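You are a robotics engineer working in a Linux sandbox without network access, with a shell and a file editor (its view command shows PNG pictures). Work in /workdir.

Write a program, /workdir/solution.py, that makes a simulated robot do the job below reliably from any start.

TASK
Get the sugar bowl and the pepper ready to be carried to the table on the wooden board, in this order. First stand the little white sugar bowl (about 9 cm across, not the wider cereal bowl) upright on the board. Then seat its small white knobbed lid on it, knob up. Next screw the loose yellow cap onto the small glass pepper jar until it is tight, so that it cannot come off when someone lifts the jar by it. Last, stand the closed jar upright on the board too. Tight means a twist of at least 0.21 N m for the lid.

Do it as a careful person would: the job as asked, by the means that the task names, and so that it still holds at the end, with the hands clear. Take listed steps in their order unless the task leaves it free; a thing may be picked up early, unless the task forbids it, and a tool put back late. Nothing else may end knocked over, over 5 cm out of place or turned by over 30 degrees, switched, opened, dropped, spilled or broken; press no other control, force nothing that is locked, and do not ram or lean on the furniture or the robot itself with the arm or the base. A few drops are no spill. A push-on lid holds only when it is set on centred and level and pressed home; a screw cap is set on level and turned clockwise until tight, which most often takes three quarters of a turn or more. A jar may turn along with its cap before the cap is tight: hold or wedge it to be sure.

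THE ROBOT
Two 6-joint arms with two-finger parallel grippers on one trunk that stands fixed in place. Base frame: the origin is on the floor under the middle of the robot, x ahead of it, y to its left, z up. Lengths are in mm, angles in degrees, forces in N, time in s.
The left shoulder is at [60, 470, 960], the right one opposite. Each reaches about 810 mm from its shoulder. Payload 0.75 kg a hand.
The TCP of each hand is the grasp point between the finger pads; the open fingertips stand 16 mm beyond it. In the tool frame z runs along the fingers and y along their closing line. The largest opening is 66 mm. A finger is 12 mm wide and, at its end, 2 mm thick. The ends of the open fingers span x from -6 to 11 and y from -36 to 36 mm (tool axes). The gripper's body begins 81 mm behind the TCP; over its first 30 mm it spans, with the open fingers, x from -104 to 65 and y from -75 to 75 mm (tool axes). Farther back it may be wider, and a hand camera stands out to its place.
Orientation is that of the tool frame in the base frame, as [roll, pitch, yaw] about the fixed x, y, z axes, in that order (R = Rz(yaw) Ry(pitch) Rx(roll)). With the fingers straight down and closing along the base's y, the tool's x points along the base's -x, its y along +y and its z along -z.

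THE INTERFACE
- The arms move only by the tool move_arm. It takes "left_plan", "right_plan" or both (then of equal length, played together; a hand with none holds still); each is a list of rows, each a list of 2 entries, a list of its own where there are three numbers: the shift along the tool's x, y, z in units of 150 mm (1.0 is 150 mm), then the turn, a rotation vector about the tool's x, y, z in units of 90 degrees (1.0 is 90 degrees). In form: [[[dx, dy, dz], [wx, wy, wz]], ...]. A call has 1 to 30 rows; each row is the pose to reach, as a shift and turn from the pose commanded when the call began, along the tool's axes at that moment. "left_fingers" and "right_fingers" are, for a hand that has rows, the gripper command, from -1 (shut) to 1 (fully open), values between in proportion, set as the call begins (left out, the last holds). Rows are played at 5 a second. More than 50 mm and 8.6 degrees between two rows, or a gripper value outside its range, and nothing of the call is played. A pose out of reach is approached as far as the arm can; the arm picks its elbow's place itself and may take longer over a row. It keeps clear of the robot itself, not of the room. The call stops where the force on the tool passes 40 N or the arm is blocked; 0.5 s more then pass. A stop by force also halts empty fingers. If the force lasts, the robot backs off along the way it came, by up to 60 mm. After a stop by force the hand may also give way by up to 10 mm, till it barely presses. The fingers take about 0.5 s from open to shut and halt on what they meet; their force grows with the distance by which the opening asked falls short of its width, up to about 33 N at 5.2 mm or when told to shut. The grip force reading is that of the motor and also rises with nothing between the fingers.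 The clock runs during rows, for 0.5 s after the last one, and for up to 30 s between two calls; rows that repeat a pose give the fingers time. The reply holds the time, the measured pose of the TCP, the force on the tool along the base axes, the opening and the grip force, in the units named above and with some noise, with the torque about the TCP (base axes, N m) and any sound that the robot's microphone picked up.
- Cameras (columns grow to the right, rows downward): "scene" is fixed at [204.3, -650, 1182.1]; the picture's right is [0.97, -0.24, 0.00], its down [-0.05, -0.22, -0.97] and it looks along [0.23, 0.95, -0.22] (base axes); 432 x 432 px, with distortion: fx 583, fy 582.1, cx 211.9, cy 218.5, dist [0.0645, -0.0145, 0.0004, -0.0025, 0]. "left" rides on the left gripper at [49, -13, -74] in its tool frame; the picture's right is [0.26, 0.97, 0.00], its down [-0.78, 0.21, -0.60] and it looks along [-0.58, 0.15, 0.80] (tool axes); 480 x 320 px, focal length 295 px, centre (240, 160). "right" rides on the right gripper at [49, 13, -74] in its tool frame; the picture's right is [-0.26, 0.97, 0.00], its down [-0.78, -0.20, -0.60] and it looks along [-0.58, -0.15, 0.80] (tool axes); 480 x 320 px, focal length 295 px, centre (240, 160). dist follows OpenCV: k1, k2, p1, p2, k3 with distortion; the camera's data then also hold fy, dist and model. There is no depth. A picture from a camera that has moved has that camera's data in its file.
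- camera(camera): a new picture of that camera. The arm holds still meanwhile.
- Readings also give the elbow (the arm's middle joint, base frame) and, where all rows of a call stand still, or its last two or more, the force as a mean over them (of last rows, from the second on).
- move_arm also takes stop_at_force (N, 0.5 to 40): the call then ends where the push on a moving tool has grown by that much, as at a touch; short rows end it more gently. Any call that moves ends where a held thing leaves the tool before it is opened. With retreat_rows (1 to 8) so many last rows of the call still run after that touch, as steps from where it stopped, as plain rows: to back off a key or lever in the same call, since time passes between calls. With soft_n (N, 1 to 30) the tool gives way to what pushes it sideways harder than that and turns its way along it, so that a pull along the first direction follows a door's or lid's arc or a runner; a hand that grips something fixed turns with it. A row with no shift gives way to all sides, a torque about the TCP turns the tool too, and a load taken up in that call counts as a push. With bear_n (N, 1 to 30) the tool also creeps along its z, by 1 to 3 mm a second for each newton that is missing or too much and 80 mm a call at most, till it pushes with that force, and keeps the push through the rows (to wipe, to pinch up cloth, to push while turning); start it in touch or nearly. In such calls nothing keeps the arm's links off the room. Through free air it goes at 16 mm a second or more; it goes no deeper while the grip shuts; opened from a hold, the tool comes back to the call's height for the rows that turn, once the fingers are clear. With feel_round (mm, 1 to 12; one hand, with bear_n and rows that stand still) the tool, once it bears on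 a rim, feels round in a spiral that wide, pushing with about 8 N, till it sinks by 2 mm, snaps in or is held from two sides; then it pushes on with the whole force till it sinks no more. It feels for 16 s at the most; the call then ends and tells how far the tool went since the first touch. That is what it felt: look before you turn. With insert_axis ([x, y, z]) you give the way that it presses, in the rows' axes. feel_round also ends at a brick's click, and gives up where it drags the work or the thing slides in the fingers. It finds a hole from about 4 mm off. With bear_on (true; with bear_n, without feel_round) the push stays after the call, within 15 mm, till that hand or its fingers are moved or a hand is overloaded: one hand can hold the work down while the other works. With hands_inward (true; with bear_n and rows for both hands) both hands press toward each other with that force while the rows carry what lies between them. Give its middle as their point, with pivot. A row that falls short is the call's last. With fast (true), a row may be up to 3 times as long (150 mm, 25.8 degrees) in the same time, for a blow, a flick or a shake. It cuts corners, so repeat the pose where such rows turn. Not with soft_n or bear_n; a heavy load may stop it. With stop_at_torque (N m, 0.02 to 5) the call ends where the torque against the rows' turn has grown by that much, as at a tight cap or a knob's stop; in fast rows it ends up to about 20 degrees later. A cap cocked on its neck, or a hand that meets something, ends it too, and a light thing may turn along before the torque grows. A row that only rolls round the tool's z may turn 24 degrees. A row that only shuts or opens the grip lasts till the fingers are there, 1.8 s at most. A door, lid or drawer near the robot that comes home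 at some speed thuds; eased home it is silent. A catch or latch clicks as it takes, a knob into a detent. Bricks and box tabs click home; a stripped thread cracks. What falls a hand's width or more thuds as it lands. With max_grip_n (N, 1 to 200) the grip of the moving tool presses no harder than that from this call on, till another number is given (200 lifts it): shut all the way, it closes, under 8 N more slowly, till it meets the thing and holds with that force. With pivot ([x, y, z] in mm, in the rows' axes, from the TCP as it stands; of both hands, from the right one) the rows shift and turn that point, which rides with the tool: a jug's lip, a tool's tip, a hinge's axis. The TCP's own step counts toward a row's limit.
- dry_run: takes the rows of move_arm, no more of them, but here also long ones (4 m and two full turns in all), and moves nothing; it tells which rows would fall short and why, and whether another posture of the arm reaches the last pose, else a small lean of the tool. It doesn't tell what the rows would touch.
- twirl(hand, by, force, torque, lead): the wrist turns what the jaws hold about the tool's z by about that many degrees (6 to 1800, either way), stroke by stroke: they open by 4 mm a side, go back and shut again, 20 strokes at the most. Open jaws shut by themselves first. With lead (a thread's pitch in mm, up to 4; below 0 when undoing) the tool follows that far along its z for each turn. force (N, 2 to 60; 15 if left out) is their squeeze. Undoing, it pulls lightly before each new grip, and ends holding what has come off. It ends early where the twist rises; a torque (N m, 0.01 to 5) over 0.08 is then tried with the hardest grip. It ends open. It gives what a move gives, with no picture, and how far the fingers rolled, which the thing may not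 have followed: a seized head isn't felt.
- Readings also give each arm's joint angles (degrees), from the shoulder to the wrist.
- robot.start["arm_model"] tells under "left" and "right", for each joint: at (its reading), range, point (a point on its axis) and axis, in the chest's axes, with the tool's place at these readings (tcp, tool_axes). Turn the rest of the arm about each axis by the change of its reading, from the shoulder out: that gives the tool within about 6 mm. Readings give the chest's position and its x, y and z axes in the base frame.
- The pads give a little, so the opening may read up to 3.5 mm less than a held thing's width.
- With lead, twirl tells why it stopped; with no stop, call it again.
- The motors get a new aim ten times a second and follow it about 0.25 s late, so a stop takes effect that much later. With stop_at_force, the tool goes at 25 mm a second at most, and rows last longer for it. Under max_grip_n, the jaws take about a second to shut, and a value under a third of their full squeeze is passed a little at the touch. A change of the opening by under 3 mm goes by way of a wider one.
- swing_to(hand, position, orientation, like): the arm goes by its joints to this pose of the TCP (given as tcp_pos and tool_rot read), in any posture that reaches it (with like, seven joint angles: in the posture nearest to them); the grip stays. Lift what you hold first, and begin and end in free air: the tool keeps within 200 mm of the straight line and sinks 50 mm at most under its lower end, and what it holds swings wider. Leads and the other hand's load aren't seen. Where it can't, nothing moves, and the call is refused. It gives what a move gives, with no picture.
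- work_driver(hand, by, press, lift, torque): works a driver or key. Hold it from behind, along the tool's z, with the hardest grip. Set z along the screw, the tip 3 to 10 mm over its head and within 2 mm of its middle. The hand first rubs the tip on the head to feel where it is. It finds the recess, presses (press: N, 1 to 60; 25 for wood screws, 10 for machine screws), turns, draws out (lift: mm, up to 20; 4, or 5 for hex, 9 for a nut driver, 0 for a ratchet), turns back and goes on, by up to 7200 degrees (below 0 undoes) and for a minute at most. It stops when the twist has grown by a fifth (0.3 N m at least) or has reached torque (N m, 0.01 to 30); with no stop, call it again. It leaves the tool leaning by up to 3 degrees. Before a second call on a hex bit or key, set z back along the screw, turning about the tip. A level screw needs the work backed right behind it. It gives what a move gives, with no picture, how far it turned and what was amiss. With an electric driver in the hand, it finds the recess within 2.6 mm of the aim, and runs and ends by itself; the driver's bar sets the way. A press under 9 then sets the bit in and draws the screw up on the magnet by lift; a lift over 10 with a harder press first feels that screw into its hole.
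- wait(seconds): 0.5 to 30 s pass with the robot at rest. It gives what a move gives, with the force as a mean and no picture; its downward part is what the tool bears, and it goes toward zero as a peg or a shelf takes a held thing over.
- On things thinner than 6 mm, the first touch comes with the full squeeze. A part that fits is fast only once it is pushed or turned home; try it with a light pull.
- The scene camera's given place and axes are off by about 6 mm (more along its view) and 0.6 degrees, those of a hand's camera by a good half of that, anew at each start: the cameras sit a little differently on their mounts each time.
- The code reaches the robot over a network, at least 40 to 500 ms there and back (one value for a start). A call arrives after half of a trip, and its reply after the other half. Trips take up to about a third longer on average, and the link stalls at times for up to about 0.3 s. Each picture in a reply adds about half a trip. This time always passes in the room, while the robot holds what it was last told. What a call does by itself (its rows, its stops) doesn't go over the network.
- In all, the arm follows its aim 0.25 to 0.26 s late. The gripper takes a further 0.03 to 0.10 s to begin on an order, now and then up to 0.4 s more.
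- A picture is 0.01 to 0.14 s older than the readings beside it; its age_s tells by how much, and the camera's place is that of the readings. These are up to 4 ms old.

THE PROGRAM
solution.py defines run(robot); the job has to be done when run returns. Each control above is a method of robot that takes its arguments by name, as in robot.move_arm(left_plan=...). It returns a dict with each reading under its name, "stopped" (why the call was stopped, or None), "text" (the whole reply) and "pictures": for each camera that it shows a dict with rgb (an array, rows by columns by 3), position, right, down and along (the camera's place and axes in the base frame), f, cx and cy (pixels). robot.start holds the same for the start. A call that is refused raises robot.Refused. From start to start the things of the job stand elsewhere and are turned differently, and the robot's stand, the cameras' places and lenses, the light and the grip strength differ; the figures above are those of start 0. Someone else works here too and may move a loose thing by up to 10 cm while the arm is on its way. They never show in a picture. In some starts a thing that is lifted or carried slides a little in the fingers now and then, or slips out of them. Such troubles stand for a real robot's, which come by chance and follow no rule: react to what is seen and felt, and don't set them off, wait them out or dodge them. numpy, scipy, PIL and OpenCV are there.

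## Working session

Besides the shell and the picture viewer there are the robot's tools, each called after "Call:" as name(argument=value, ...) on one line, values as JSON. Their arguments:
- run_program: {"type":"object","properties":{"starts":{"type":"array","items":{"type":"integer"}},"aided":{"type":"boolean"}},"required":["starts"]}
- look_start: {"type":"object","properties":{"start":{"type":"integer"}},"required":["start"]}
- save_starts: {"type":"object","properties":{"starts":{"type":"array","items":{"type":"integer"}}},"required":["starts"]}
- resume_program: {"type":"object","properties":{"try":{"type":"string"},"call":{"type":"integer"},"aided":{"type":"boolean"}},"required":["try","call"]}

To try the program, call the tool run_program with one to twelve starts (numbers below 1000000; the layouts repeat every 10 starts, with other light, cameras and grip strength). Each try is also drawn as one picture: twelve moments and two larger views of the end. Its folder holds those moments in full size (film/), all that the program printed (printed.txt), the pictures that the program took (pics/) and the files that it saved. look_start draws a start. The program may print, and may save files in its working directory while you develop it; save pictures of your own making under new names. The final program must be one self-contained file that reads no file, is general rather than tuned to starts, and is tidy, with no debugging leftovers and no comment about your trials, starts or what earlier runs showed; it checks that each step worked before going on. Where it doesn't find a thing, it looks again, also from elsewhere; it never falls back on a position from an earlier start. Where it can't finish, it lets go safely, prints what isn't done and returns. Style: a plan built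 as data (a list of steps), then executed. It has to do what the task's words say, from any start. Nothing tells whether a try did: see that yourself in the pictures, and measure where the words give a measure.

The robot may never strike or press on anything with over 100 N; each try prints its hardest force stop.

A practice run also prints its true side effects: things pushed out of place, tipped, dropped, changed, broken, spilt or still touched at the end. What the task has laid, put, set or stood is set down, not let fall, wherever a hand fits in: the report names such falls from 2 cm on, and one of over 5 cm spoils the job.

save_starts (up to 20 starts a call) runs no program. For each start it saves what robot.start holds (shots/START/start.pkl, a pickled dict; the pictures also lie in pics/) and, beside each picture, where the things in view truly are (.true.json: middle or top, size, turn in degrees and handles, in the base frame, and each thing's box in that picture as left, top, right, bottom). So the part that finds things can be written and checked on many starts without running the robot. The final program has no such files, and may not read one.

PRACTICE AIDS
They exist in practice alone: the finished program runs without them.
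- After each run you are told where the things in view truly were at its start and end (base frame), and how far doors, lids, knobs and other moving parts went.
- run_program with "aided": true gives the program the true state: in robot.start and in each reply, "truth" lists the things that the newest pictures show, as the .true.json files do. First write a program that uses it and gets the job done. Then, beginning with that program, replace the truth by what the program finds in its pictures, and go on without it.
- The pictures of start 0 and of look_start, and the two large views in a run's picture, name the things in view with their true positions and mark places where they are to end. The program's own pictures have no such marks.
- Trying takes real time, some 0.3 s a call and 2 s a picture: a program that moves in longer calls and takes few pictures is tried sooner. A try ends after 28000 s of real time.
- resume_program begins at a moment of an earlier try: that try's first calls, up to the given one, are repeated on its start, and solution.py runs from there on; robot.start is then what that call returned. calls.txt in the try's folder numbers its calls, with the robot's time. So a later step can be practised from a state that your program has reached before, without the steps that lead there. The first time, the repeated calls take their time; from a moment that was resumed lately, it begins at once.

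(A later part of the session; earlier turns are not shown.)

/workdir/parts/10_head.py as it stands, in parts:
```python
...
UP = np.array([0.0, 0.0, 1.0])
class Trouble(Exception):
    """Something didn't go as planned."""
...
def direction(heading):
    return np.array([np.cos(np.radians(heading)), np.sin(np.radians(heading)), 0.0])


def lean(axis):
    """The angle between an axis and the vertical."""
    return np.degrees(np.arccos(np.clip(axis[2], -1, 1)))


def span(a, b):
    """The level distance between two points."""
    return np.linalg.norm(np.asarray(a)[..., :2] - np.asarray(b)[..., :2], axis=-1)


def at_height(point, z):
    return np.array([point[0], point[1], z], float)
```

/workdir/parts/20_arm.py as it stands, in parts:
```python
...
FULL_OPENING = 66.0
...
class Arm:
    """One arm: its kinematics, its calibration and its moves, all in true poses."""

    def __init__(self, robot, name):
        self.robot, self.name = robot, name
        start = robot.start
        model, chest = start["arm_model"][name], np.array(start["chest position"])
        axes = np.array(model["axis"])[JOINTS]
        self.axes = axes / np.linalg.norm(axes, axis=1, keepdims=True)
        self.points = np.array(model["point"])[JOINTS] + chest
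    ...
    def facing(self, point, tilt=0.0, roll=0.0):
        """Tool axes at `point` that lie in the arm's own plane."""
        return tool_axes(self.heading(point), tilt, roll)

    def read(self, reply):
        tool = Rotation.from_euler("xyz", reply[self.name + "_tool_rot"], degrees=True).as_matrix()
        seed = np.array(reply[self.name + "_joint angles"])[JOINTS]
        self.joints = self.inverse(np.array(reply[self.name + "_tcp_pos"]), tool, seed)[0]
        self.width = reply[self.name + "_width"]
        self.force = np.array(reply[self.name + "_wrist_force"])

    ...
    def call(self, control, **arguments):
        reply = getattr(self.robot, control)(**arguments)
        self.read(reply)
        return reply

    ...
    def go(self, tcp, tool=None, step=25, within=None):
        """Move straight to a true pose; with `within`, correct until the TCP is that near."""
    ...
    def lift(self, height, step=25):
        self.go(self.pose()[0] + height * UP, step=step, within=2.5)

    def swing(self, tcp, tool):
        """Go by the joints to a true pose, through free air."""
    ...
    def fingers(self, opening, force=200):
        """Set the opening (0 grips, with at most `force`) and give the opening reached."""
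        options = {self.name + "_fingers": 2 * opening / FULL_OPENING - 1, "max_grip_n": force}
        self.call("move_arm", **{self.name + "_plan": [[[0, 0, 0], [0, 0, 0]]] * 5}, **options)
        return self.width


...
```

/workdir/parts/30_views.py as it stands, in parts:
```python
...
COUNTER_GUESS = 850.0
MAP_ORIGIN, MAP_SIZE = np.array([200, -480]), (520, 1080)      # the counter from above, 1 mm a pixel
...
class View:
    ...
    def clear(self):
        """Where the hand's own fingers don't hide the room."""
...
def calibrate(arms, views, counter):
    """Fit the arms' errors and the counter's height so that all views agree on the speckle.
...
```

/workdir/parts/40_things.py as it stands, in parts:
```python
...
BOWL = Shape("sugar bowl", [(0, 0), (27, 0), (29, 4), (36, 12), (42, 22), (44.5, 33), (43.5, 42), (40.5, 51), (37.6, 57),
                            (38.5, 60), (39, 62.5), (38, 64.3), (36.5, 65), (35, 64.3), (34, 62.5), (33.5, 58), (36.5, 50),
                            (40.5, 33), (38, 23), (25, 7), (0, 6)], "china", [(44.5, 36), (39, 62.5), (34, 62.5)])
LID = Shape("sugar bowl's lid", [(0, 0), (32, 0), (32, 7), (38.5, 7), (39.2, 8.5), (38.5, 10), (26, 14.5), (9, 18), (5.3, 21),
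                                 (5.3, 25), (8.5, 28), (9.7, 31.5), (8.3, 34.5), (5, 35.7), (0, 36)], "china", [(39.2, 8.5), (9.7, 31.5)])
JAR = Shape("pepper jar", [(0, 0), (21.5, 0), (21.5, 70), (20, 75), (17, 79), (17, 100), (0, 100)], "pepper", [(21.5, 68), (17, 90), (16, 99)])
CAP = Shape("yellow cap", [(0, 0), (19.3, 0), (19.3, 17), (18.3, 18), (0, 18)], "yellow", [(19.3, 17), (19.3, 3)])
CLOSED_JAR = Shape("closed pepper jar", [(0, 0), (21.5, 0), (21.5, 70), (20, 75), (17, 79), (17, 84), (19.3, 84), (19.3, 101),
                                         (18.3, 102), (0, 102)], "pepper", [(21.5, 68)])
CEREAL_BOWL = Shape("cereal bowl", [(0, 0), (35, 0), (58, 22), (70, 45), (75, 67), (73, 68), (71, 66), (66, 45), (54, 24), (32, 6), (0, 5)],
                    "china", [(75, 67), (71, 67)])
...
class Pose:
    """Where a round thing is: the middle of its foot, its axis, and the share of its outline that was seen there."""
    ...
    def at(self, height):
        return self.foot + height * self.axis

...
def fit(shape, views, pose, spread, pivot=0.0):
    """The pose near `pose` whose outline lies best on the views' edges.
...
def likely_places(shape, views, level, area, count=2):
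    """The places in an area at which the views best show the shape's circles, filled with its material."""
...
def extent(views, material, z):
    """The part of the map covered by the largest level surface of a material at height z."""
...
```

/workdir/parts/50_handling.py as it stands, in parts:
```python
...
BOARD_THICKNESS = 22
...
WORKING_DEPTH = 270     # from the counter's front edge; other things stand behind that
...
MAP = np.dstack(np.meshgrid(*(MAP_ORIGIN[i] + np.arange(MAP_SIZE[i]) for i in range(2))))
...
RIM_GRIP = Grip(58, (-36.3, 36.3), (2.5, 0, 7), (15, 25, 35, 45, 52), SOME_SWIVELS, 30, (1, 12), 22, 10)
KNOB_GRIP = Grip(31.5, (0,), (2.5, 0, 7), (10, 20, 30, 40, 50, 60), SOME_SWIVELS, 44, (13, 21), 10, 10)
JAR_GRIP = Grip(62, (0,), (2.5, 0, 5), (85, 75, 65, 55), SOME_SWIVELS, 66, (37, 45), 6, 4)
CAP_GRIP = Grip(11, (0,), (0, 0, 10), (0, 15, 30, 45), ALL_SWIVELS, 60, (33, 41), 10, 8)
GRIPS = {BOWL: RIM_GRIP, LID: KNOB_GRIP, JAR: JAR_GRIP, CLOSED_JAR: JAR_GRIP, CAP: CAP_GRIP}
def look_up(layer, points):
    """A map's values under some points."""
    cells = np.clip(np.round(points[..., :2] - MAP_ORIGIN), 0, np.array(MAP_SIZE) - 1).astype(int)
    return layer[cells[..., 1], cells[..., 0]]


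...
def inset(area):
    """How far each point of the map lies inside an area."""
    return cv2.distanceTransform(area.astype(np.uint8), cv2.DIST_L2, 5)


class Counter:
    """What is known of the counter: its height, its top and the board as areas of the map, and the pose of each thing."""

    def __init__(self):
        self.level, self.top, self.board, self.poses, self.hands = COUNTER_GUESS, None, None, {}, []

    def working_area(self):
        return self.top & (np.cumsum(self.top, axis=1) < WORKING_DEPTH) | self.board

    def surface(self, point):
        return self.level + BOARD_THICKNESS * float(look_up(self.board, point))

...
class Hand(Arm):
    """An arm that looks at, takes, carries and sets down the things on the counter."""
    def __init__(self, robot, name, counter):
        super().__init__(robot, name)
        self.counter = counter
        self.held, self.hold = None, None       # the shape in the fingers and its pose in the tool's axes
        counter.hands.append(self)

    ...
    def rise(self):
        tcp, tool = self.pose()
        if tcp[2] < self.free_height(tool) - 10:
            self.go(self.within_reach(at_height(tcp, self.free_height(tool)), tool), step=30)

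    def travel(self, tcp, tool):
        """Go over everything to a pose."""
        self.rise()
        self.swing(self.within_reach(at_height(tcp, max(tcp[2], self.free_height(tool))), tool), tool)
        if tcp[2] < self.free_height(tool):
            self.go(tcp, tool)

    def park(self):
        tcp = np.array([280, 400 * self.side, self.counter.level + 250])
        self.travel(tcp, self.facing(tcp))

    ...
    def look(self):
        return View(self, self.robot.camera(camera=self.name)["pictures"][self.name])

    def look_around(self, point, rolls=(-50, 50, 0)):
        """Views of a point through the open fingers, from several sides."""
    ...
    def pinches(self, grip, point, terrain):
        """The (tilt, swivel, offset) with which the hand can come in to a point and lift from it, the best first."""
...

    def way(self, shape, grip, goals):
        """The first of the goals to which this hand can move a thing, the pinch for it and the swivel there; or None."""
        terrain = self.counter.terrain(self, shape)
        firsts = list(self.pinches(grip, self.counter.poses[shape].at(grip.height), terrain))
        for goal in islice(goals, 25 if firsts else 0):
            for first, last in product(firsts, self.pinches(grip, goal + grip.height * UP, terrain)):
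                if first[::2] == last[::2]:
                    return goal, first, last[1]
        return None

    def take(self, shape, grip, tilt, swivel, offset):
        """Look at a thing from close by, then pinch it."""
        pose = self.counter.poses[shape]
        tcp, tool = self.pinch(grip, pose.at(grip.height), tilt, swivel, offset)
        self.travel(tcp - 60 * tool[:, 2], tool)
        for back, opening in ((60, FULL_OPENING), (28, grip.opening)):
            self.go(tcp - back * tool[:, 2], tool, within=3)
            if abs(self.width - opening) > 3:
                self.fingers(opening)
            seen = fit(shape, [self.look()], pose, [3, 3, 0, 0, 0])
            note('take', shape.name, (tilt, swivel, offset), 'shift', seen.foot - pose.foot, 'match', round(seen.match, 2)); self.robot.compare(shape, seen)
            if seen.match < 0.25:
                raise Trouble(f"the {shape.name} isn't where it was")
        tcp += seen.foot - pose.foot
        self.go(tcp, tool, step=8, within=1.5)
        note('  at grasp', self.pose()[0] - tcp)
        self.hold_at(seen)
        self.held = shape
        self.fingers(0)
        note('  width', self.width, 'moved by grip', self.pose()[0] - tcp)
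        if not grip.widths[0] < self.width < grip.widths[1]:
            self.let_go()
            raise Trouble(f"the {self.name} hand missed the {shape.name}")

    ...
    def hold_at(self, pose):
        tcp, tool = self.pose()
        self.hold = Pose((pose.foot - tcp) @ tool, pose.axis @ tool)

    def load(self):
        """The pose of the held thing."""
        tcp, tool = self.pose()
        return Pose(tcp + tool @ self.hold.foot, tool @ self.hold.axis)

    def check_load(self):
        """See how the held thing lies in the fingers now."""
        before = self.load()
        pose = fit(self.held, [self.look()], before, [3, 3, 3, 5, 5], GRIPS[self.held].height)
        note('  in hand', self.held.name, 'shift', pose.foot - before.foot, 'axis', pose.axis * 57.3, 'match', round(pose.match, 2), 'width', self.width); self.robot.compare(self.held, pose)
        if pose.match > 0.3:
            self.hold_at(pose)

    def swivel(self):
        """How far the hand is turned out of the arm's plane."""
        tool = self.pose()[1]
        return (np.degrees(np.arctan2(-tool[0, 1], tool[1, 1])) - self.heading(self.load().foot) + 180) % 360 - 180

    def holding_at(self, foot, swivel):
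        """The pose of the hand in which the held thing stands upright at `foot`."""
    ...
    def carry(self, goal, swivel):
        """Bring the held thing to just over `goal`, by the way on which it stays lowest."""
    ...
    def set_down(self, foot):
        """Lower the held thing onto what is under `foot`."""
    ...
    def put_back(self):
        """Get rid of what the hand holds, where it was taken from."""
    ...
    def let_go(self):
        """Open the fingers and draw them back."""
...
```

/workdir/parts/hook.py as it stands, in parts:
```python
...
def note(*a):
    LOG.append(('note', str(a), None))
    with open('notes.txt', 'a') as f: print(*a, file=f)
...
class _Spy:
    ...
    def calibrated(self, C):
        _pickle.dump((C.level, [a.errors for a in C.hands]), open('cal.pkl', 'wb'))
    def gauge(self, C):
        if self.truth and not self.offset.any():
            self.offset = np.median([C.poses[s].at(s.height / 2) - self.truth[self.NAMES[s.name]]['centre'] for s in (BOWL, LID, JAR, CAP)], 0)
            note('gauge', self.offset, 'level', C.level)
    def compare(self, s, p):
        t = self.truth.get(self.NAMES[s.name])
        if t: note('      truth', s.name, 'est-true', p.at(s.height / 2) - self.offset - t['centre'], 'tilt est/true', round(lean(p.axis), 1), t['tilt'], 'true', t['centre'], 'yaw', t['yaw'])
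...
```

View /workdir/runs/011_start5/film.png

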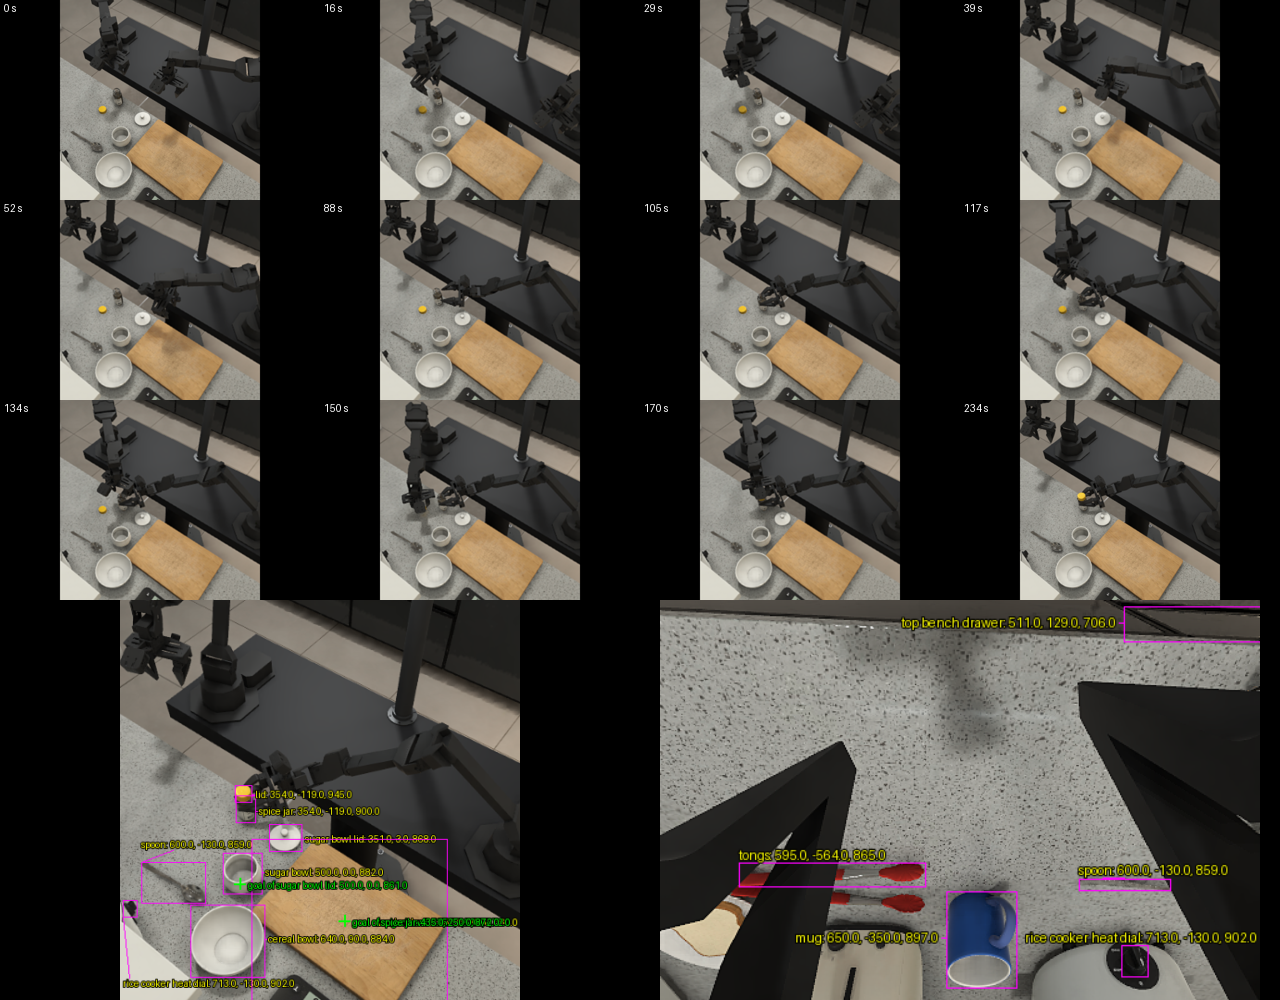

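```bash
cd /workdir; python3 - <<'E'
import cv2,numpy as np
n=['045_left','048_left','057_left','075_right','082_right','094_right','098_right','108_right','107_left','112_left','123_left','124_right']
ims=[cv2.imread(f'runs/011_start5/pics/{x}.png') for x in n]
cv2.imwrite('dev/a.png',np.vstack([np.hstack(ims[i:i+3]) for i in range(0,12,3)]))
E
```

```text
(no output)
```

View /workdir/dev/a.png

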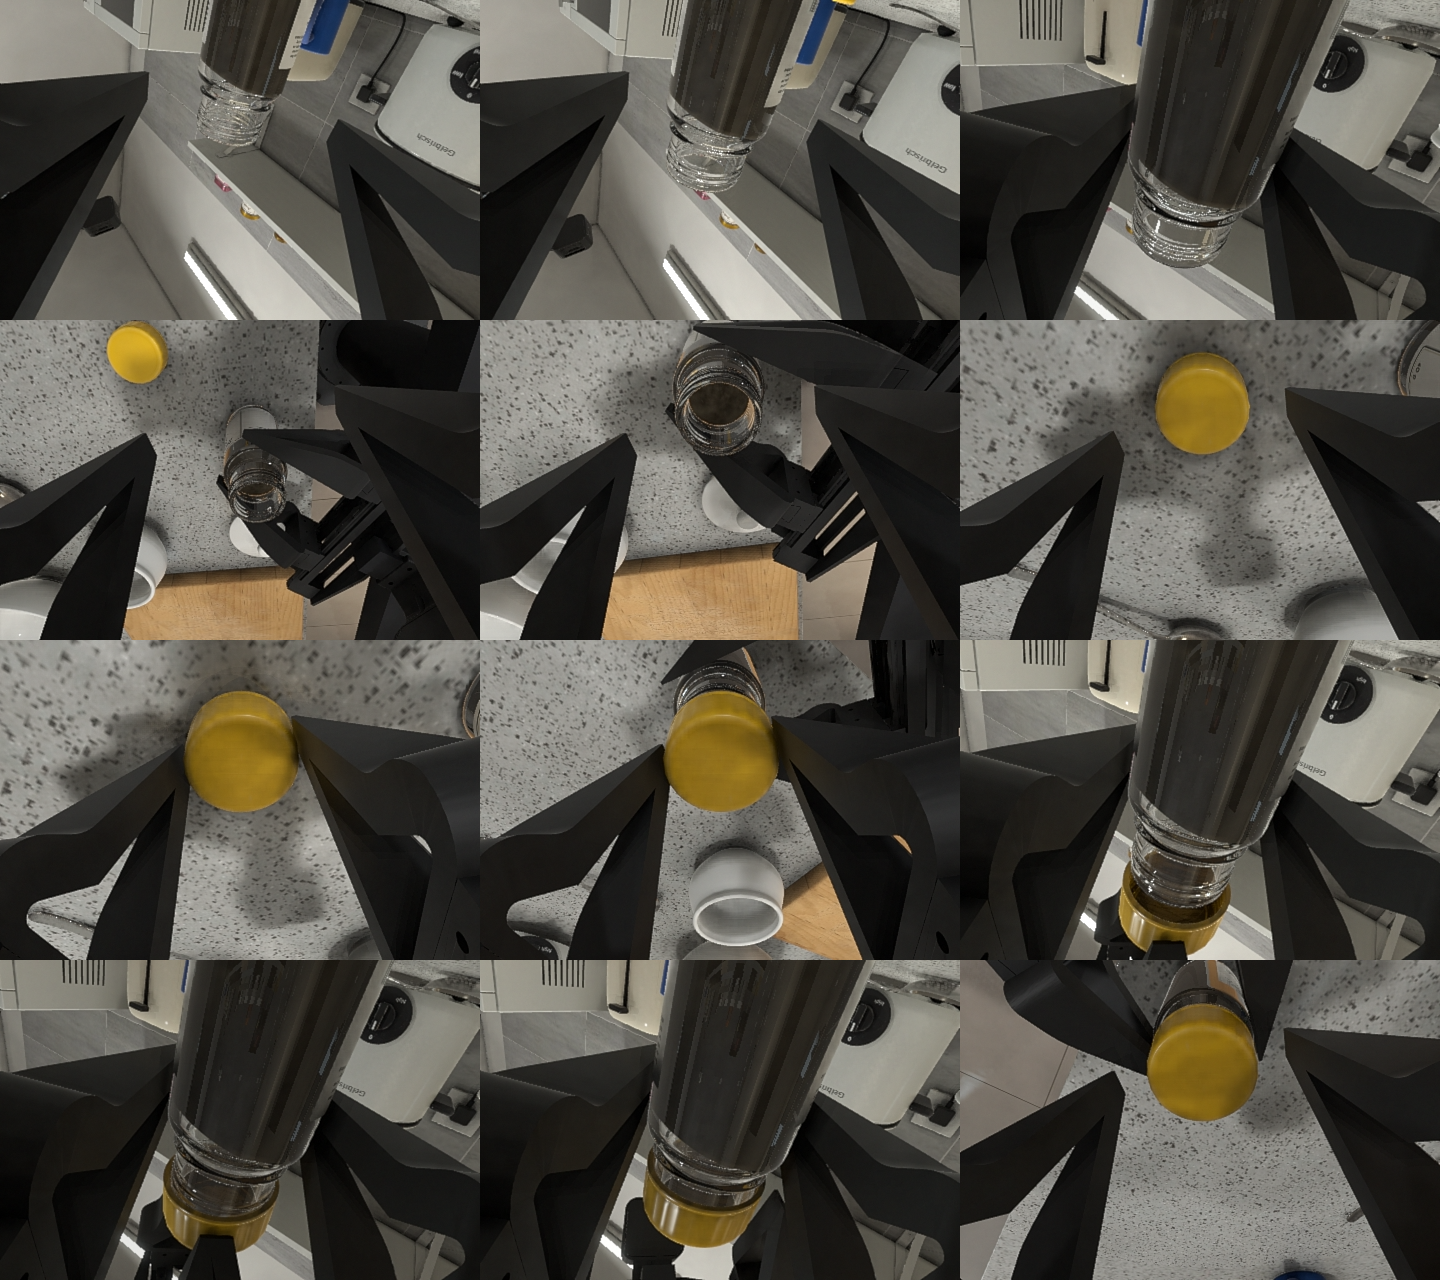

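```bash
cd /workdir; tail -12 runs/011_start5/calls.txt | cut -c1-150; cat > solution.py <<'E'
import numpy as np
def run(robot):
    f=open('notes.txt','w')
    def show(tag,r):
        p=robot.camera(camera='right')
        t={x['name']:x for x in p.get('truth') or [] if not (x['name']=='lid' and x['size'][0]>45)}
        g=lambda n:(t[n]['yaw'],t[n]['centre'][2],t[n]['tilt']) if n in t else None
        print(tag,'roll',r['right_joint angles'][6],'Tz R',r['right_ft_torque'][2],'L',r['left_ft_torque'][2],'w',r['right_width'],'cap',g('lid'),'jar',g('spice jar'),r['stopped'],[l for l in r['text'].split('\n') if 'sound' in l or 'heard' in l],file=f,flush=True)
    r=robot.move_arm(right_plan=[[[0,0,4/150],[0,0,0]]]*3); show('down',r)
    r=robot.move_arm(right_plan=[[[0,0,0],[0,0,0]]]*6,right_fingers=-1,max_grip_n=200); show('grip',r)
    for i in range(14):
        r=robot.move_arm(right_plan=[[[0,0,0],[0,0,2.5/90]]]*3); show(f'cw{i}',r)
    for i in range(20):
        r=robot.move_arm(right_plan=[[[0,0,0],[0,0,-3/90]]]*3); show(f'ccw{i}',r)
E
```

```text
95 169.7 s move_arm
96 169.7 s camera
97 171.5 s move_arm
98 171.6 s camera
99 171.7 s camera
100 223.5 s twirl
101 223.6 s camera
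102 223.7 s camera
103 225.3 s move_arm
104 227.7 s move_arm
105 229.4 s move_arm
106 233.6 s move_arm
```

Call:
resume_program(try="011_start5", call=100, aided=true)

```text
start 5: the program ran to its end; ended at 269 s after 72 calls; force stops 0; side effects: spice jar is still touched; spice jar/cap is still touched; picture: runs/012_start5/film.png
truly, at the start (base frame, mm): sugar bowl middle [500.0, 0.0, 882.0], turned 90.0 degrees; chopping board top [435.0, 250.0, 872.0], turned 90.0 degrees; sugar bowl lid middle [351.0, 3.0, 868.0], turned -175.0 degrees; spice jar middle [343.0, -160.0, 900.0], turned 54.0 degrees; lid middle [430.0, -190.0, 859.0], turned 90.0 degrees; wooden board middle [435.0, 250.0, 861.0], turned 90.0 degrees; spoon middle [600.0, -130.0, 859.0], turned 94.0 degrees; cereal bowl middle [640.0, 90.0, 884.0], turned -90.0 degrees; kitchen scale tare button middle [624.0, 255.0, 869.0], slid to -0.0 (shut 0.0, open 2.0); top bench drawer middle [511.0, 129.0, 706.0], slid to 0.0 (shut 0.0, open 400.0); rice cooker heat dial middle [713.0, -130.0, 902.0], turned to 210.0 degrees (shut 210.0, open 0.0); mug middle [650.0, -350.0, 897.0], turned 150.0 degrees
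truly, at the end (base frame, mm): sugar bowl middle [500.0, 0.0, 882.0], turned 90.0 degrees; chopping board top [435.0, 250.0, 872.0], turned 90.0 degrees; sugar bowl lid middle [351.0, 3.0, 868.0], turned -175.0 degrees; spice jar middle [353.0, -118.0, 900.0], turned 66.0 degrees; lid middle [353.0, -118.0, 945.0], turned -136.0 degrees; spoon middle [600.0, -130.0, 859.0], turned 94.0 degrees; cereal bowl middle [640.0, 90.0, 884.0], turned -90.0 degrees; rice cooker heat dial middle [713.0, -130.0, 902.0], turned to 210.0 degrees (shut 210.0, open 0.0); top bench drawer middle [511.0, 129.0, 706.0], slid to 0.0 (shut 0.0, open 400.0); wooden board middle [435.0, 250.0, 861.0], turned 90.0 degrees
truly, parts that move: kitchen scale tare button slides from 0 (shut) to 2 (open) mm: -0 at the start, -0 to -0 on the way, -0 at the end; top bench drawer slides from 0 (shut) to 400 (open) mm: 0 at the start, 0 to 0 on the way, 0 at the end; rice cooker heat dial turns from 210 (shut) to 0 (open) degrees: 210 at the start, 210 to 210 on the way, 210 at the end
```

```bash
cd /workdir; cat runs/012_start5/notes.txt
```

```text
down roll 90.6 Tz R -0.08 L 0.03 w 59.1 cap (-177.0, 945.0, 0) jar (67.0, 900.0, 0) None []
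grip roll 90.6 Tz R 0.0 L 0.02 w 37.5 cap (-177.0, 945.0, 0) jar (67.0, 900.0, 0) None []
cw0 roll 91.6 Tz R 0.4 L -0.17 w 37.5 cap (-178.0, 945.0, 0) jar (67.0, 900.0, 0) None []
cw1 roll 94.0 Tz R 0.45 L -0.19 w 37.5 cap (180.0, 945.0, 0) jar (66.0, 900.0, 0) None []
cw2 roll 96.4 Tz R 0.48 L -0.21 w 37.5 cap (178.0, 944.0, 0) jar (66.0, 900.0, 0) None []
cw3 roll 98.5 Tz R 0.46 L -0.2 w 37.5 cap (175.0, 944.0, 0) jar (66.0, 900.0, 0) None []
cw4 roll 101.3 Tz R 0.43 L -0.23 w 37.5 cap (173.0, 944.0, 0) jar (66.0, 900.0, 0) None []
cw5 roll 103.4 Tz R 0.64 L -0.18 w 37.5 cap (171.0, 944.0, 0) jar (65.0, 900.0, 0) None []
cw6 roll 105.6 Tz R 0.62 L -0.29 w 37.5 cap (169.0, 945.0, 0) jar (63.0, 900.0, 0) None []
cw7 roll 108.2 Tz R 0.67 L -0.35 w 37.7 cap (168.0, 944.0, 0) jar (62.0, 900.0, 0) None []
cw8 roll 110.4 Tz R 0.72 L -0.49 w 37.7 cap (168.0, 944.0, 0) jar (62.0, 900.0, 0) None []
cw9 roll 112.8 Tz R 0.8 L -0.5 w 37.7 cap (168.0, 944.0, 0) jar (62.0, 900.0, 0) None []
cw10 roll 115.0 Tz R 0.85 L -0.59 w 37.7 cap (168.0, 944.0, 0) jar (62.0, 900.0, 0) None []
cw11 roll 117.2 Tz R 0.8 L -0.55 w 37.7 cap (167.0, 944.0, 0) jar (62.0, 900.0, 0) None []
cw12 roll 120.1 Tz R 0.75 L -0.43 w 37.7 cap (167.0, 944.0, 0) jar (62.0, 900.0, 0) None []
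cw13 roll 122.5 Tz R 0.8 L -0.46 w 37.8 cap (167.0, 944.0, 0) jar (62.0, 900.0, 0) None []
ccw0 roll 122.3 Tz R 0.14 L -0.25 w 37.8 cap (167.0, 944.0, 0) jar (62.0, 900.0, 0) None []
ccw1 roll 121.0 Tz R -0.29 L 0.24 w 37.8 cap (169.0, 944.0, 0) jar (62.0, 900.0, 0) None []
ccw2 roll 118.0 Tz R -0.35 L 0.24 w 37.8 cap (172.0, 944.0, 0) jar (65.0, 900.0, 0) None []
ccw3 roll 115.5 Tz R -0.46 L 0.2 w 37.8 cap (174.0, 944.0, 0) jar (66.0, 900.0, 0) None []
ccw4 roll 112.4 Tz R -0.43 L 0.17 w 37.9 cap (177.0, 945.0, 0) jar (66.0, 900.0, 0) None []
ccw5 roll 109.0 Tz R -0.39 L 0.21 w 37.9 cap (-179.0, 945.0, 0) jar (66.0, 900.0, 0) None []
ccw6 roll 106.1 Tz R -0.36 L 0.23 w 37.9 cap (-176.0, 945.0, 0) jar (66.0, 900.0, 0) None []
ccw7 roll 103.0 Tz R -0.3 L 0.18 w 37.9 cap (-173.0, 945.0, 0) jar (66.0, 900.0, 0) None []
ccw8 roll 99.7 Tz R -0.26 L 0.23 w 37.9 cap (-170.0, 945.0, 0) jar (66.0, 900.0, 0) None []
ccw9 roll 96.5 Tz R -0.22 L 0.17 w 37.9 cap (-167.0, 945.0, 0) jar (66.0, 900.0, 0) None []
ccw10 roll 93.3 Tz R -0.18 L 0.15 w 37.9 cap (-164.0, 945.0, 0) jar (66.0, 900.0, 0) None []
ccw11 roll 89.9 Tz R -0.13 L 0.12 w 37.9 cap (-160.0, 945.0, 0) jar (66.0, 900.0, 0) None []
ccw12 roll 87.1 Tz R -0.12 L 0.13 w 37.9 cap (-158.0, 945.0, 0) jar (66.0, 900.0, 0) None []
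ccw13 roll 84.0 Tz R -0.11 L 0.07 w 37.9 cap (-154.0, 945.0, 0) jar (66.0, 900.0, 0) None []
ccw14 roll 81.1 Tz R -0.12 L 0.12 w 37.9 cap (-152.0, 945.0, 0) jar (66.0, 900.0, 0) None []
ccw15 roll 78.0 Tz R -0.04 L 0.1 w 37.9 cap (-149.0, 945.0, 0) jar (66.0, 900.0, 0) None []
ccw16 roll 75.0 Tz R -0.09 L 0.08 w 37.9 cap (-146.0, 945.0, 0) jar (66.0, 900.0, 0) None []
ccw17 roll 71.9 Tz R -0.13 L 0.07 w 37.9 cap (-142.0, 945.0, 0) jar (66.0, 900.0, 0) None []
ccw18 roll 69.0 Tz R -0.16 L 0.06 w 37.9 cap (-140.0, 945.0, 0) jar (66.0, 900.0, 0) None []
ccw19 roll 65.9 Tz R -0.14 L 0.13 w 37.9 cap (-136.0, 945.0, 0) jar (66.0, 900.0, 0) None []
```

```bash
cd /workdir; python3 - <<'E'
s=open('parts/40_things.py').read()
s=s.replace('''[(0, 0), (21.5, 0), (21.5, 70), (20, 75), (17, 79), (17, 84), (19.3, 84), (19.3, 101),
                                         (18.3, 102), (0, 102)]''','''[(0, 0), (21.5, 0), (21.5, 70), (20, 75), (17, 79), (17, 85.5), (19.3, 85.5),
                                         (19.3, 102.5), (18.3, 103.5), (0, 103.5)]''')
open('parts/40_things.py','w').write(s)
s=open('parts/50_handling.py').read()
s=s.replace('''"""What is known of the counter: its height, its top and the board as areas of the map, and the pose of each thing."""''','''"""What is known of the counter: its height and front edge, the board's area on the map and the pose of each thing."""''')
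s=s.replace("self.level, self.top, self.board, self.poses, self.hands = COUNTER_GUESS, None, None, {}, []","self.level, self.front, self.board, self.poses, self.hands = COUNTER_GUESS, None, None, {}, []")
s=s.replace("return self.top & (np.cumsum(self.top, axis=1) < WORKING_DEPTH) | self.board","return (MAP[..., 0] > self.front) & (MAP[..., 0] < self.front + WORKING_DEPTH) | self.board")
old=s[s.index("    def way(self"):s.index("    def take(self")]
new='''    def way(self, shape, grip, goals):
        """The first of the goals to which this hand can move a thing, the pinch for it and the swivel there; or None."""
        terrain = self.counter.terrain(self, shape)
        firsts = [self.pinched] if self.held else list(self.pinches(grip, self.counter.poses[shape].at(grip.height), terrain))
        for goal in islice(goals, 25 if firsts else 0):
            for first, last in product(firsts, self.pinches(grip, goal + grip.height * UP, terrain)):
                if first[::2] == last[::2]:
                    return goal, first, last[1]
        return None

'''
s=s.replace(old,new)
s=s.replace("def take(self, shape, grip, tilt, swivel, offset):","def take(self, shape, grip, pinch):")
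s=s.replace("pose.at(grip.height), tilt, swivel, offset)","pose.at(grip.height), *pinch)")
s=s.replace("shape.name, (tilt, swivel, offset),","shape.name, pinch,")
s=s.replace("        self.held = shape\n","        self.held, self.pinched = shape, pinch\n")
s=s.replace('''        self.held, self.hold = None, None       # the shape in the fingers and its pose in the tool's axes
''','''        self.held = self.pinched = self.hold = None     # the shape in the fingers, the pinch, its pose in the tool's axes
''')
s=s.replace('''        tcp += seen.foot - pose.foot
''','''        if grip.tilts[0] > 80: seen = pose
        tcp += seen.foot - pose.foot
''')
s=s.replace("        if pose.match > 0.3:\n","        if pose.match > 0.3 and GRIPS[self.held] is not JAR_GRIP:\n")
open('parts/50_handling.py','w').write(s)
E
cat > parts/60_job.py <<'E'
# ---------------------------------------------------------------- the job

LID_SEAT = 58           # the height of the lid's foot over the bowl's
CAP_SEAT = 85.5         # the height of the tight cap's foot over the jar's
THREAD_START = 89       # the same where the cap is just set on
TWIST = 0.45            # N m; well over what counts as tight, as the wrist's friction blurs the reading
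TRIES = 8
HOLDING_GRIP = replace(JAR_GRIP, tilts=(85,))       # leaves room for the other hand over the jar
TURNING_GRIP = replace(CAP_GRIP, tilts=(0,))

# The poses from which each hand looks over the counter: heading and distance from its shoulder, height, tilt, roll.
SURVEY = {
    "right": [(30, 300, 270, -10, 0), (52, 390, 260, -10, 40), (58, 450, 210, -5, 60), (45, 480, 190, 0, 130),
              (50, 520, 170, 25, 0), (42, 470, 190, -5, -70), (40, 380, 170, -18, -20)],
    "left": [(-25, 280, 290, -12, 0), (-48, 360, 280, -10, -58), (-60, 500, 170, 0, -75), (-58, 450, 210, -5, -28),
             (-57, 560, 170, 25, 0), (-52, 490, 180, 0, 78), (-50, 420, 180, -15, 30), (-20, 420, 220, -5, 60)],
}


class Job:
    """The steps of the job, and the checks that tell whether each is done."""

    def __init__(self, robot):
        self.robot = robot
        self.counter = Counter()
        self.poses = self.counter.poses
        self.left, self.right = Hand(robot, "left", self.counter), Hand(robot, "right", self.counter)
        self.calibrated = self.tightened = False

    # -------- finding the things

    def survey(self):
        """Look over the whole counter and find everything anew."""
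        counter, views = self.counter, []
        self.left.park()
        for hand in (self.right, self.left):
            for heading, distance, height, tilt, roll in SURVEY[hand.name]:
                tcp = at_height(hand.shoulder + distance * direction(heading), counter.level + height)
                hand.swing(tcp, hand.facing(tcp, tilt, roll))
                views.append(hand.look())
            hand.park()
        if not self.calibrated:
            counter.level, miss = calibrate(counter.hands, views, counter.level)
            note('calibration', counter.level, miss); self.robot.calibrated(counter)
            self.calibrated = miss < 1
        top, counter.board = extent(views, "stone", counter.level), extent(views, "wood", counter.level + BOARD_THICKNESS)
        if not (self.calibrated and top.any() and counter.board.any()):
            raise Trouble("the counter or the board wasn't seen")
        counter.front = MAP_ORIGIN[0] + np.percentile(top.argmax(1)[top.any(1)], 30)
        note('front', counter.front, 'board', MAP[counter.board].mean(0), counter.board.sum())
        self.poses.clear()
        self.poses[CEREAL_BOWL] = self.find(CEREAL_BOWL, views)
        self.poses[LID] = lid = self.find(LID, views, LID_SEAT)
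        if lid.foot[2] > counter.surface(lid.foot) + LID_SEAT / 2:
            self.poses[BOWL] = fit(BOWL, views, Pose(lid.foot - LID_SEAT * UP, UP), [4, 4, 0, 0, 0])
        else:
            self.poses[BOWL] = self.find(BOWL, views)
        cap = self.find(CAP, views, CAP_SEAT)
        if cap.foot[2] > counter.surface(cap.foot) + CAP_SEAT / 2:
            self.poses[CLOSED_JAR] = fit(CLOSED_JAR, views, Pose(cap.foot - CAP_SEAT * UP, UP), [3, 3, 0, 0, 0])
        else:
            self.poses[CAP], self.poses[JAR], self.tightened = cap, self.find(JAR, views), False
        self.robot.gauge(counter)
        for s, p in self.poses.items(): note('found', s.name, p.foot, round(p.match, 2)); self.robot.compare(s, p)

    def find(self, shape, views, seat=0):
        """The best match for a thing that stands on the counter or the board, or at the height `seat` over them."""
        counter = self.counter
        surfaces = ((counter.level, (MAP[..., 0] > counter.front) & ~counter.board),
                    (counter.level + BOARD_THICKNESS, counter.board))
        places = [place for height, (level, area) in product({0, seat}, surfaces)
                  for place in likely_places(shape, views, level + height, area)]
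        poses = [fit(shape, views, Pose(place, UP), [5, 5, 0, 0, 0]) for place in places]
        note('  find', shape.name, [float(round(p.match, 2)) for p in poses])
        return max(poses, key=lambda pose: pose.match)

    def inspect(self, hand, **spreads):
        pass

    def refit(self, shape, views, spread, before=None):
        """Fit a thing anew where it should be."""
        before = before or self.poses[shape]
        pose = fit(shape, views, before, spread, shape.height / 2)
        note('refit', shape.name, len(views), 'shift', pose.foot - before.foot, 'axis', pose.axis * 57.3, 'match', round(pose.match, 2)); self.robot.compare(shape, pose)
        if pose.match < 0.25:
            raise Trouble(f"the {shape.name} isn't where it should be")
        return pose

    def inspect(self, hand, shape):
        """Look at a standing thing from close by."""
        views = hand.look_around(self.poses[shape].at(0.7 * shape.height))
        self.poses[shape] = self.refit(shape, views, [4, 4, 1, 0, 0])

    def inspect_lid(self):
        views = self.left.look_around(self.poses[BOWL].at(LID_SEAT))
        self.poses[BOWL] = self.refit(BOWL, views, [2, 2, 0.5, 0, 0])
        self.poses[LID] = self.refit(LID, views, [3, 3, 3, 5, 5])

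    # -------- moving the things

    def move(self, hand, shape, grip, goals):
        """Set a thing down on the first goal that suits the hand, which keeps hold of it."""
        way = hand.way(shape, grip, goals)
        if way is None and not hand.held:
            self.bring_near(hand, shape, grip)
            way = hand.way(shape, grip, goals)
        if way is None:
            raise Trouble(f"the {hand.name} hand has no way to move the {shape.name}")
        self.transfer(hand, shape, grip, *way)

    def transfer(self, hand, shape, grip, goal, pinch, swivel):
        note('transfer', hand.name, shape.name, self.poses[shape].foot, '->', goal, pinch, swivel)
        if not hand.held:
            hand.take(shape, grip, pinch)
        if span(goal, self.poses[shape].foot) < 15 and abs(goal[2] - self.poses[shape].foot[2]) < 5 and shape is not LID:
            return
        hand.lift(10, step=4)
        hand.check_load()
        hand.carry(goal, swivel)
        hand.check_load()
        hand.set_down(goal)

    def bring_near(self, hand, shape, grip):
        """Move a thing, by either hand, to where `hand` can get at it with this grip."""
        foot, terrain = self.poses[shape].foot, self.counter.terrain(hand, shape)
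        handy = 460 if hand is self.right else 620
        spots = self.counter.spots(shape, False, lambda places: span(places, foot) + 4 * np.maximum(span(places, hand.shoulder) - handy, 0))
        spots = list(islice((spot for spot in spots[:150] if span(spot, foot) > 20
                             and any(hand.pinches(grip, spot + grip.height * UP, terrain))), 10))
        for helper, other in ((self.right, self.left), (self.left, self.right)):
            way = helper.way(shape, GRIPS[shape], spots)
            if way:
                other.park()
                self.transfer(helper, shape, GRIPS[shape], *way)
                helper.let_go()
                self.inspect(helper, shape)
                helper.park()
                return
        raise Trouble(f"neither hand can get at the {shape.name}")

    def board_spots(self, shape, shift):
        wish = MAP[self.counter.board].mean(0) + shift
        return self.counter.spots(shape, True, lambda places: span(places, wish))

    def work_spots(self, jar):
        """Places for the jar at which the left hand can hold it while the right one gets the cap and turns it."""
        def cost(places):
            to_left, to_right = span(places, self.left.shoulder), span(places, self.right.shoulder)
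            faults = [to_left - 700, to_right - 460]
            if CAP in self.poses:
                wrists = places + (self.left.shoulder[:2] - places) * 130 / to_left[:, None]
                faults += [110 - span(places, self.poses[CAP].foot), 190 - span(wrists, self.poses[CAP].foot)]
            return span(places, self.poses[jar].foot) + 4 * np.maximum(faults, 0).sum(0)
        return self.counter.spots(jar, False, cost)

    def cap_pinch(self, *ignored):
        terrain = self.counter.terrain(self.right, CAP, *ignored)
        return next(self.right.pinches(TURNING_GRIP, self.poses[CAP].at(TURNING_GRIP.height), terrain), None)

    def hold_jar(self, jar):
        """Have the left hand hold the jar upright on the counter, where the right one can work on it."""
        left = self.left
        self.move(left, jar, HOLDING_GRIP, self.work_spots(jar))
        left.fingers(FULL_OPENING - 12)
        left.go(*left.holding_at(self.poses[jar].foot, left.swivel()), step=4, within=1)
        left.fingers(0)
        note('regrip', left.width)
        self.inspect(self.right, jar)
        left.hold_at(self.poses[jar])

    def set_cap_on(self):
        right, jar, pinch = self.right, self.poses[JAR], self.cap_pinch()
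        if pinch is None:
            raise Trouble("the right hand can't get at the cap")
        right.take(CAP, TURNING_GRIP, pinch)
        right.lift(10, step=4)
        right.check_load()
        right.carry(jar.at(JAR.height), 0)
        for _ in range(3):
            right.check_load()
            right.go(*right.holding_at(jar.at(JAR.height + 4), 0), step=6, within=0.6)
            note('over neck', right.load().foot - jar.foot); self.left.look(); self.robot.compare(CAP, right.load())
            right.go(*right.holding_at(jar.at(THREAD_START - 6), 0), step=2)
            note('on neck', right.load().foot - jar.foot, right.force); self.left.look(); right.look(); self.robot.compare(CAP, right.load())
            if right.load().foot[2] < jar.foot[2] + THREAD_START + 3:
                self.poses[CLOSED_JAR] = self.poses.pop(JAR)
                self.left.held, right.held = CLOSED_JAR, None
                del self.poses[CAP]
                return
            right.lift(15, step=4)
        raise Trouble("the cap doesn't go onto the neck")

    def tighten(self):
        right, jar = self.right, self.poses[CLOSED_JAR]
        for _ in range(2):
            reply = right.call("twirl", hand="right", by=540, force=15, torque=TWIST, lead=3)
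            note({k: v for k, v in reply.items() if not k.startswith(('left', 'right', 'chest', 'text', 'pic', 'truth'))})
            if "twist" in reply["text"]:
                break
        right.trail = np.zeros(6)
        right.fingers(FULL_OPENING)
        right.lift(40)
        views = right.look_around(jar.at(CAP_SEAT + 10))
        cap = self.refit(CAP, views, [2, 2, 3, 4, 4], Pose(jar.at(CAP_SEAT), UP))
        self.poses[CLOSED_JAR] = self.refit(CLOSED_JAR, views, [2, 2, 0, 0, 0])
        self.left.hold_at(self.poses[CLOSED_JAR])
        self.tightened = "twist" in reply["text"] and cap.foot[2] < jar.foot[2] + THREAD_START - 1 and lean(cap.axis) < 4
        right.park()

    def clear_hands(self):
        for hand in (self.right, self.left):
            if hand.held:
                hand.put_back()
            hand.rise()
            hand.fingers(FULL_OPENING)
            hand.park()

    # -------- the steps

    def stand_bowl(self):
        self.move(self.left, BOWL, RIM_GRIP, self.board_spots(BOWL, [30, 65]))
        self.left.let_go()
        self.inspect(self.left, BOWL)

    def seat_lid(self):
        self.move(self.left, LID, KNOB_GRIP, [self.poses[BOWL].at(LID_SEAT)])
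        self.left.let_go()
        self.inspect_lid()

    def screw_cap(self):
        if CAP in self.poses:
            if self.cap_pinch(JAR) is None:
                self.bring_near(self.right, CAP, TURNING_GRIP)
            self.hold_jar(JAR)
            self.set_cap_on()
        else:
            self.hold_jar(CLOSED_JAR)
            tcp, tool = self.right.pinch(TURNING_GRIP, self.poses[CLOSED_JAR].at(CAP_SEAT + 2 + TURNING_GRIP.height), 0, 0, 0)
            self.right.travel(tcp + 40 * UP, tool)
            self.right.go(tcp, tool, step=8, within=1)
        self.tighten()

    def stand_jar(self):
        self.move(self.left, CLOSED_JAR, HOLDING_GRIP if self.left.held else JAR_GRIP, self.board_spots(CLOSED_JAR, [-10, -90]))
        self.left.let_go()
        self.inspect(self.left, CLOSED_JAR)

    # -------- the checks

    def on_board(self, shape):
        pose = self.poses.get(shape)
        return (pose is not None and abs(pose.foot[2] - self.counter.level - BOARD_THICKNESS) < 6
                and look_up(inset(self.counter.board), pose.foot) > shape.radius)

    def bowl_stands(self):
        return self.on_board(BOWL)

    def lid_is_seated(self):
        if BOWL not in self.poses or LID not in self.poses:
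            return False
        seat, lid = self.poses[BOWL].at(LID_SEAT), self.poses[LID]
        return span(lid.foot, seat) < 5 and abs(lid.foot[2] - seat[2]) < 3 and lean(lid.axis) < 4

    def cap_is_tight(self):
        return self.tightened

    def jar_stands(self):
        return self.on_board(CLOSED_JAR)


# Each step: what it is, how it is done, and how to tell that it is done.
PLAN = [
    ("stand the sugar bowl on the board", Job.stand_bowl, Job.bowl_stands),
    ("seat the lid on the sugar bowl", Job.seat_lid, Job.lid_is_seated),
    ("screw the cap tight onto the pepper jar", Job.screw_cap, Job.cap_is_tight),
    ("stand the pepper jar on the board", Job.stand_jar, Job.jar_stands),
]


def run(robot):
    job = Job(robot)
    for _ in range(TRIES):
        try:
            job.survey()
            for name, do, is_done in PLAN:
                if not is_done(job):
                    do(job)
                if not is_done(job):
                    raise Trouble(f"couldn't {name}")
            job.inspect_lid()
            job.clear_hands()
            if all(is_done(job) for _, _, is_done in PLAN):
                print("Done.")
                return
        except (Trouble, robot.Refused) as trouble:
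            print(f"Trouble: {str(trouble)[:70]}")
            note('TROUBLE', trouble)
            job.clear_hands()
    print("Not done:", "; ".join(name for name, _, is_done in PLAN if not is_done(job)))


E
python3 - <<'E'
s=open('/workdir/parts/60_job.py').read()
s=s.replace('''    def inspect(self, hand, **spreads):
        pass

''','').replace("TRIES = 8","TRIES = 4")
open('/workdir/parts/60_job.py','w').write(s)
E
cat > dev/build.sh <<'E'
cd /workdir; cat parts/[0-9]*.py "$@" parts/hook.py > solution.py; python3 -c "import solution"; python3 -m pyflakes solution.py 2>/dev/null
E
sh dev/build.sh
```

```text
(no output)
```

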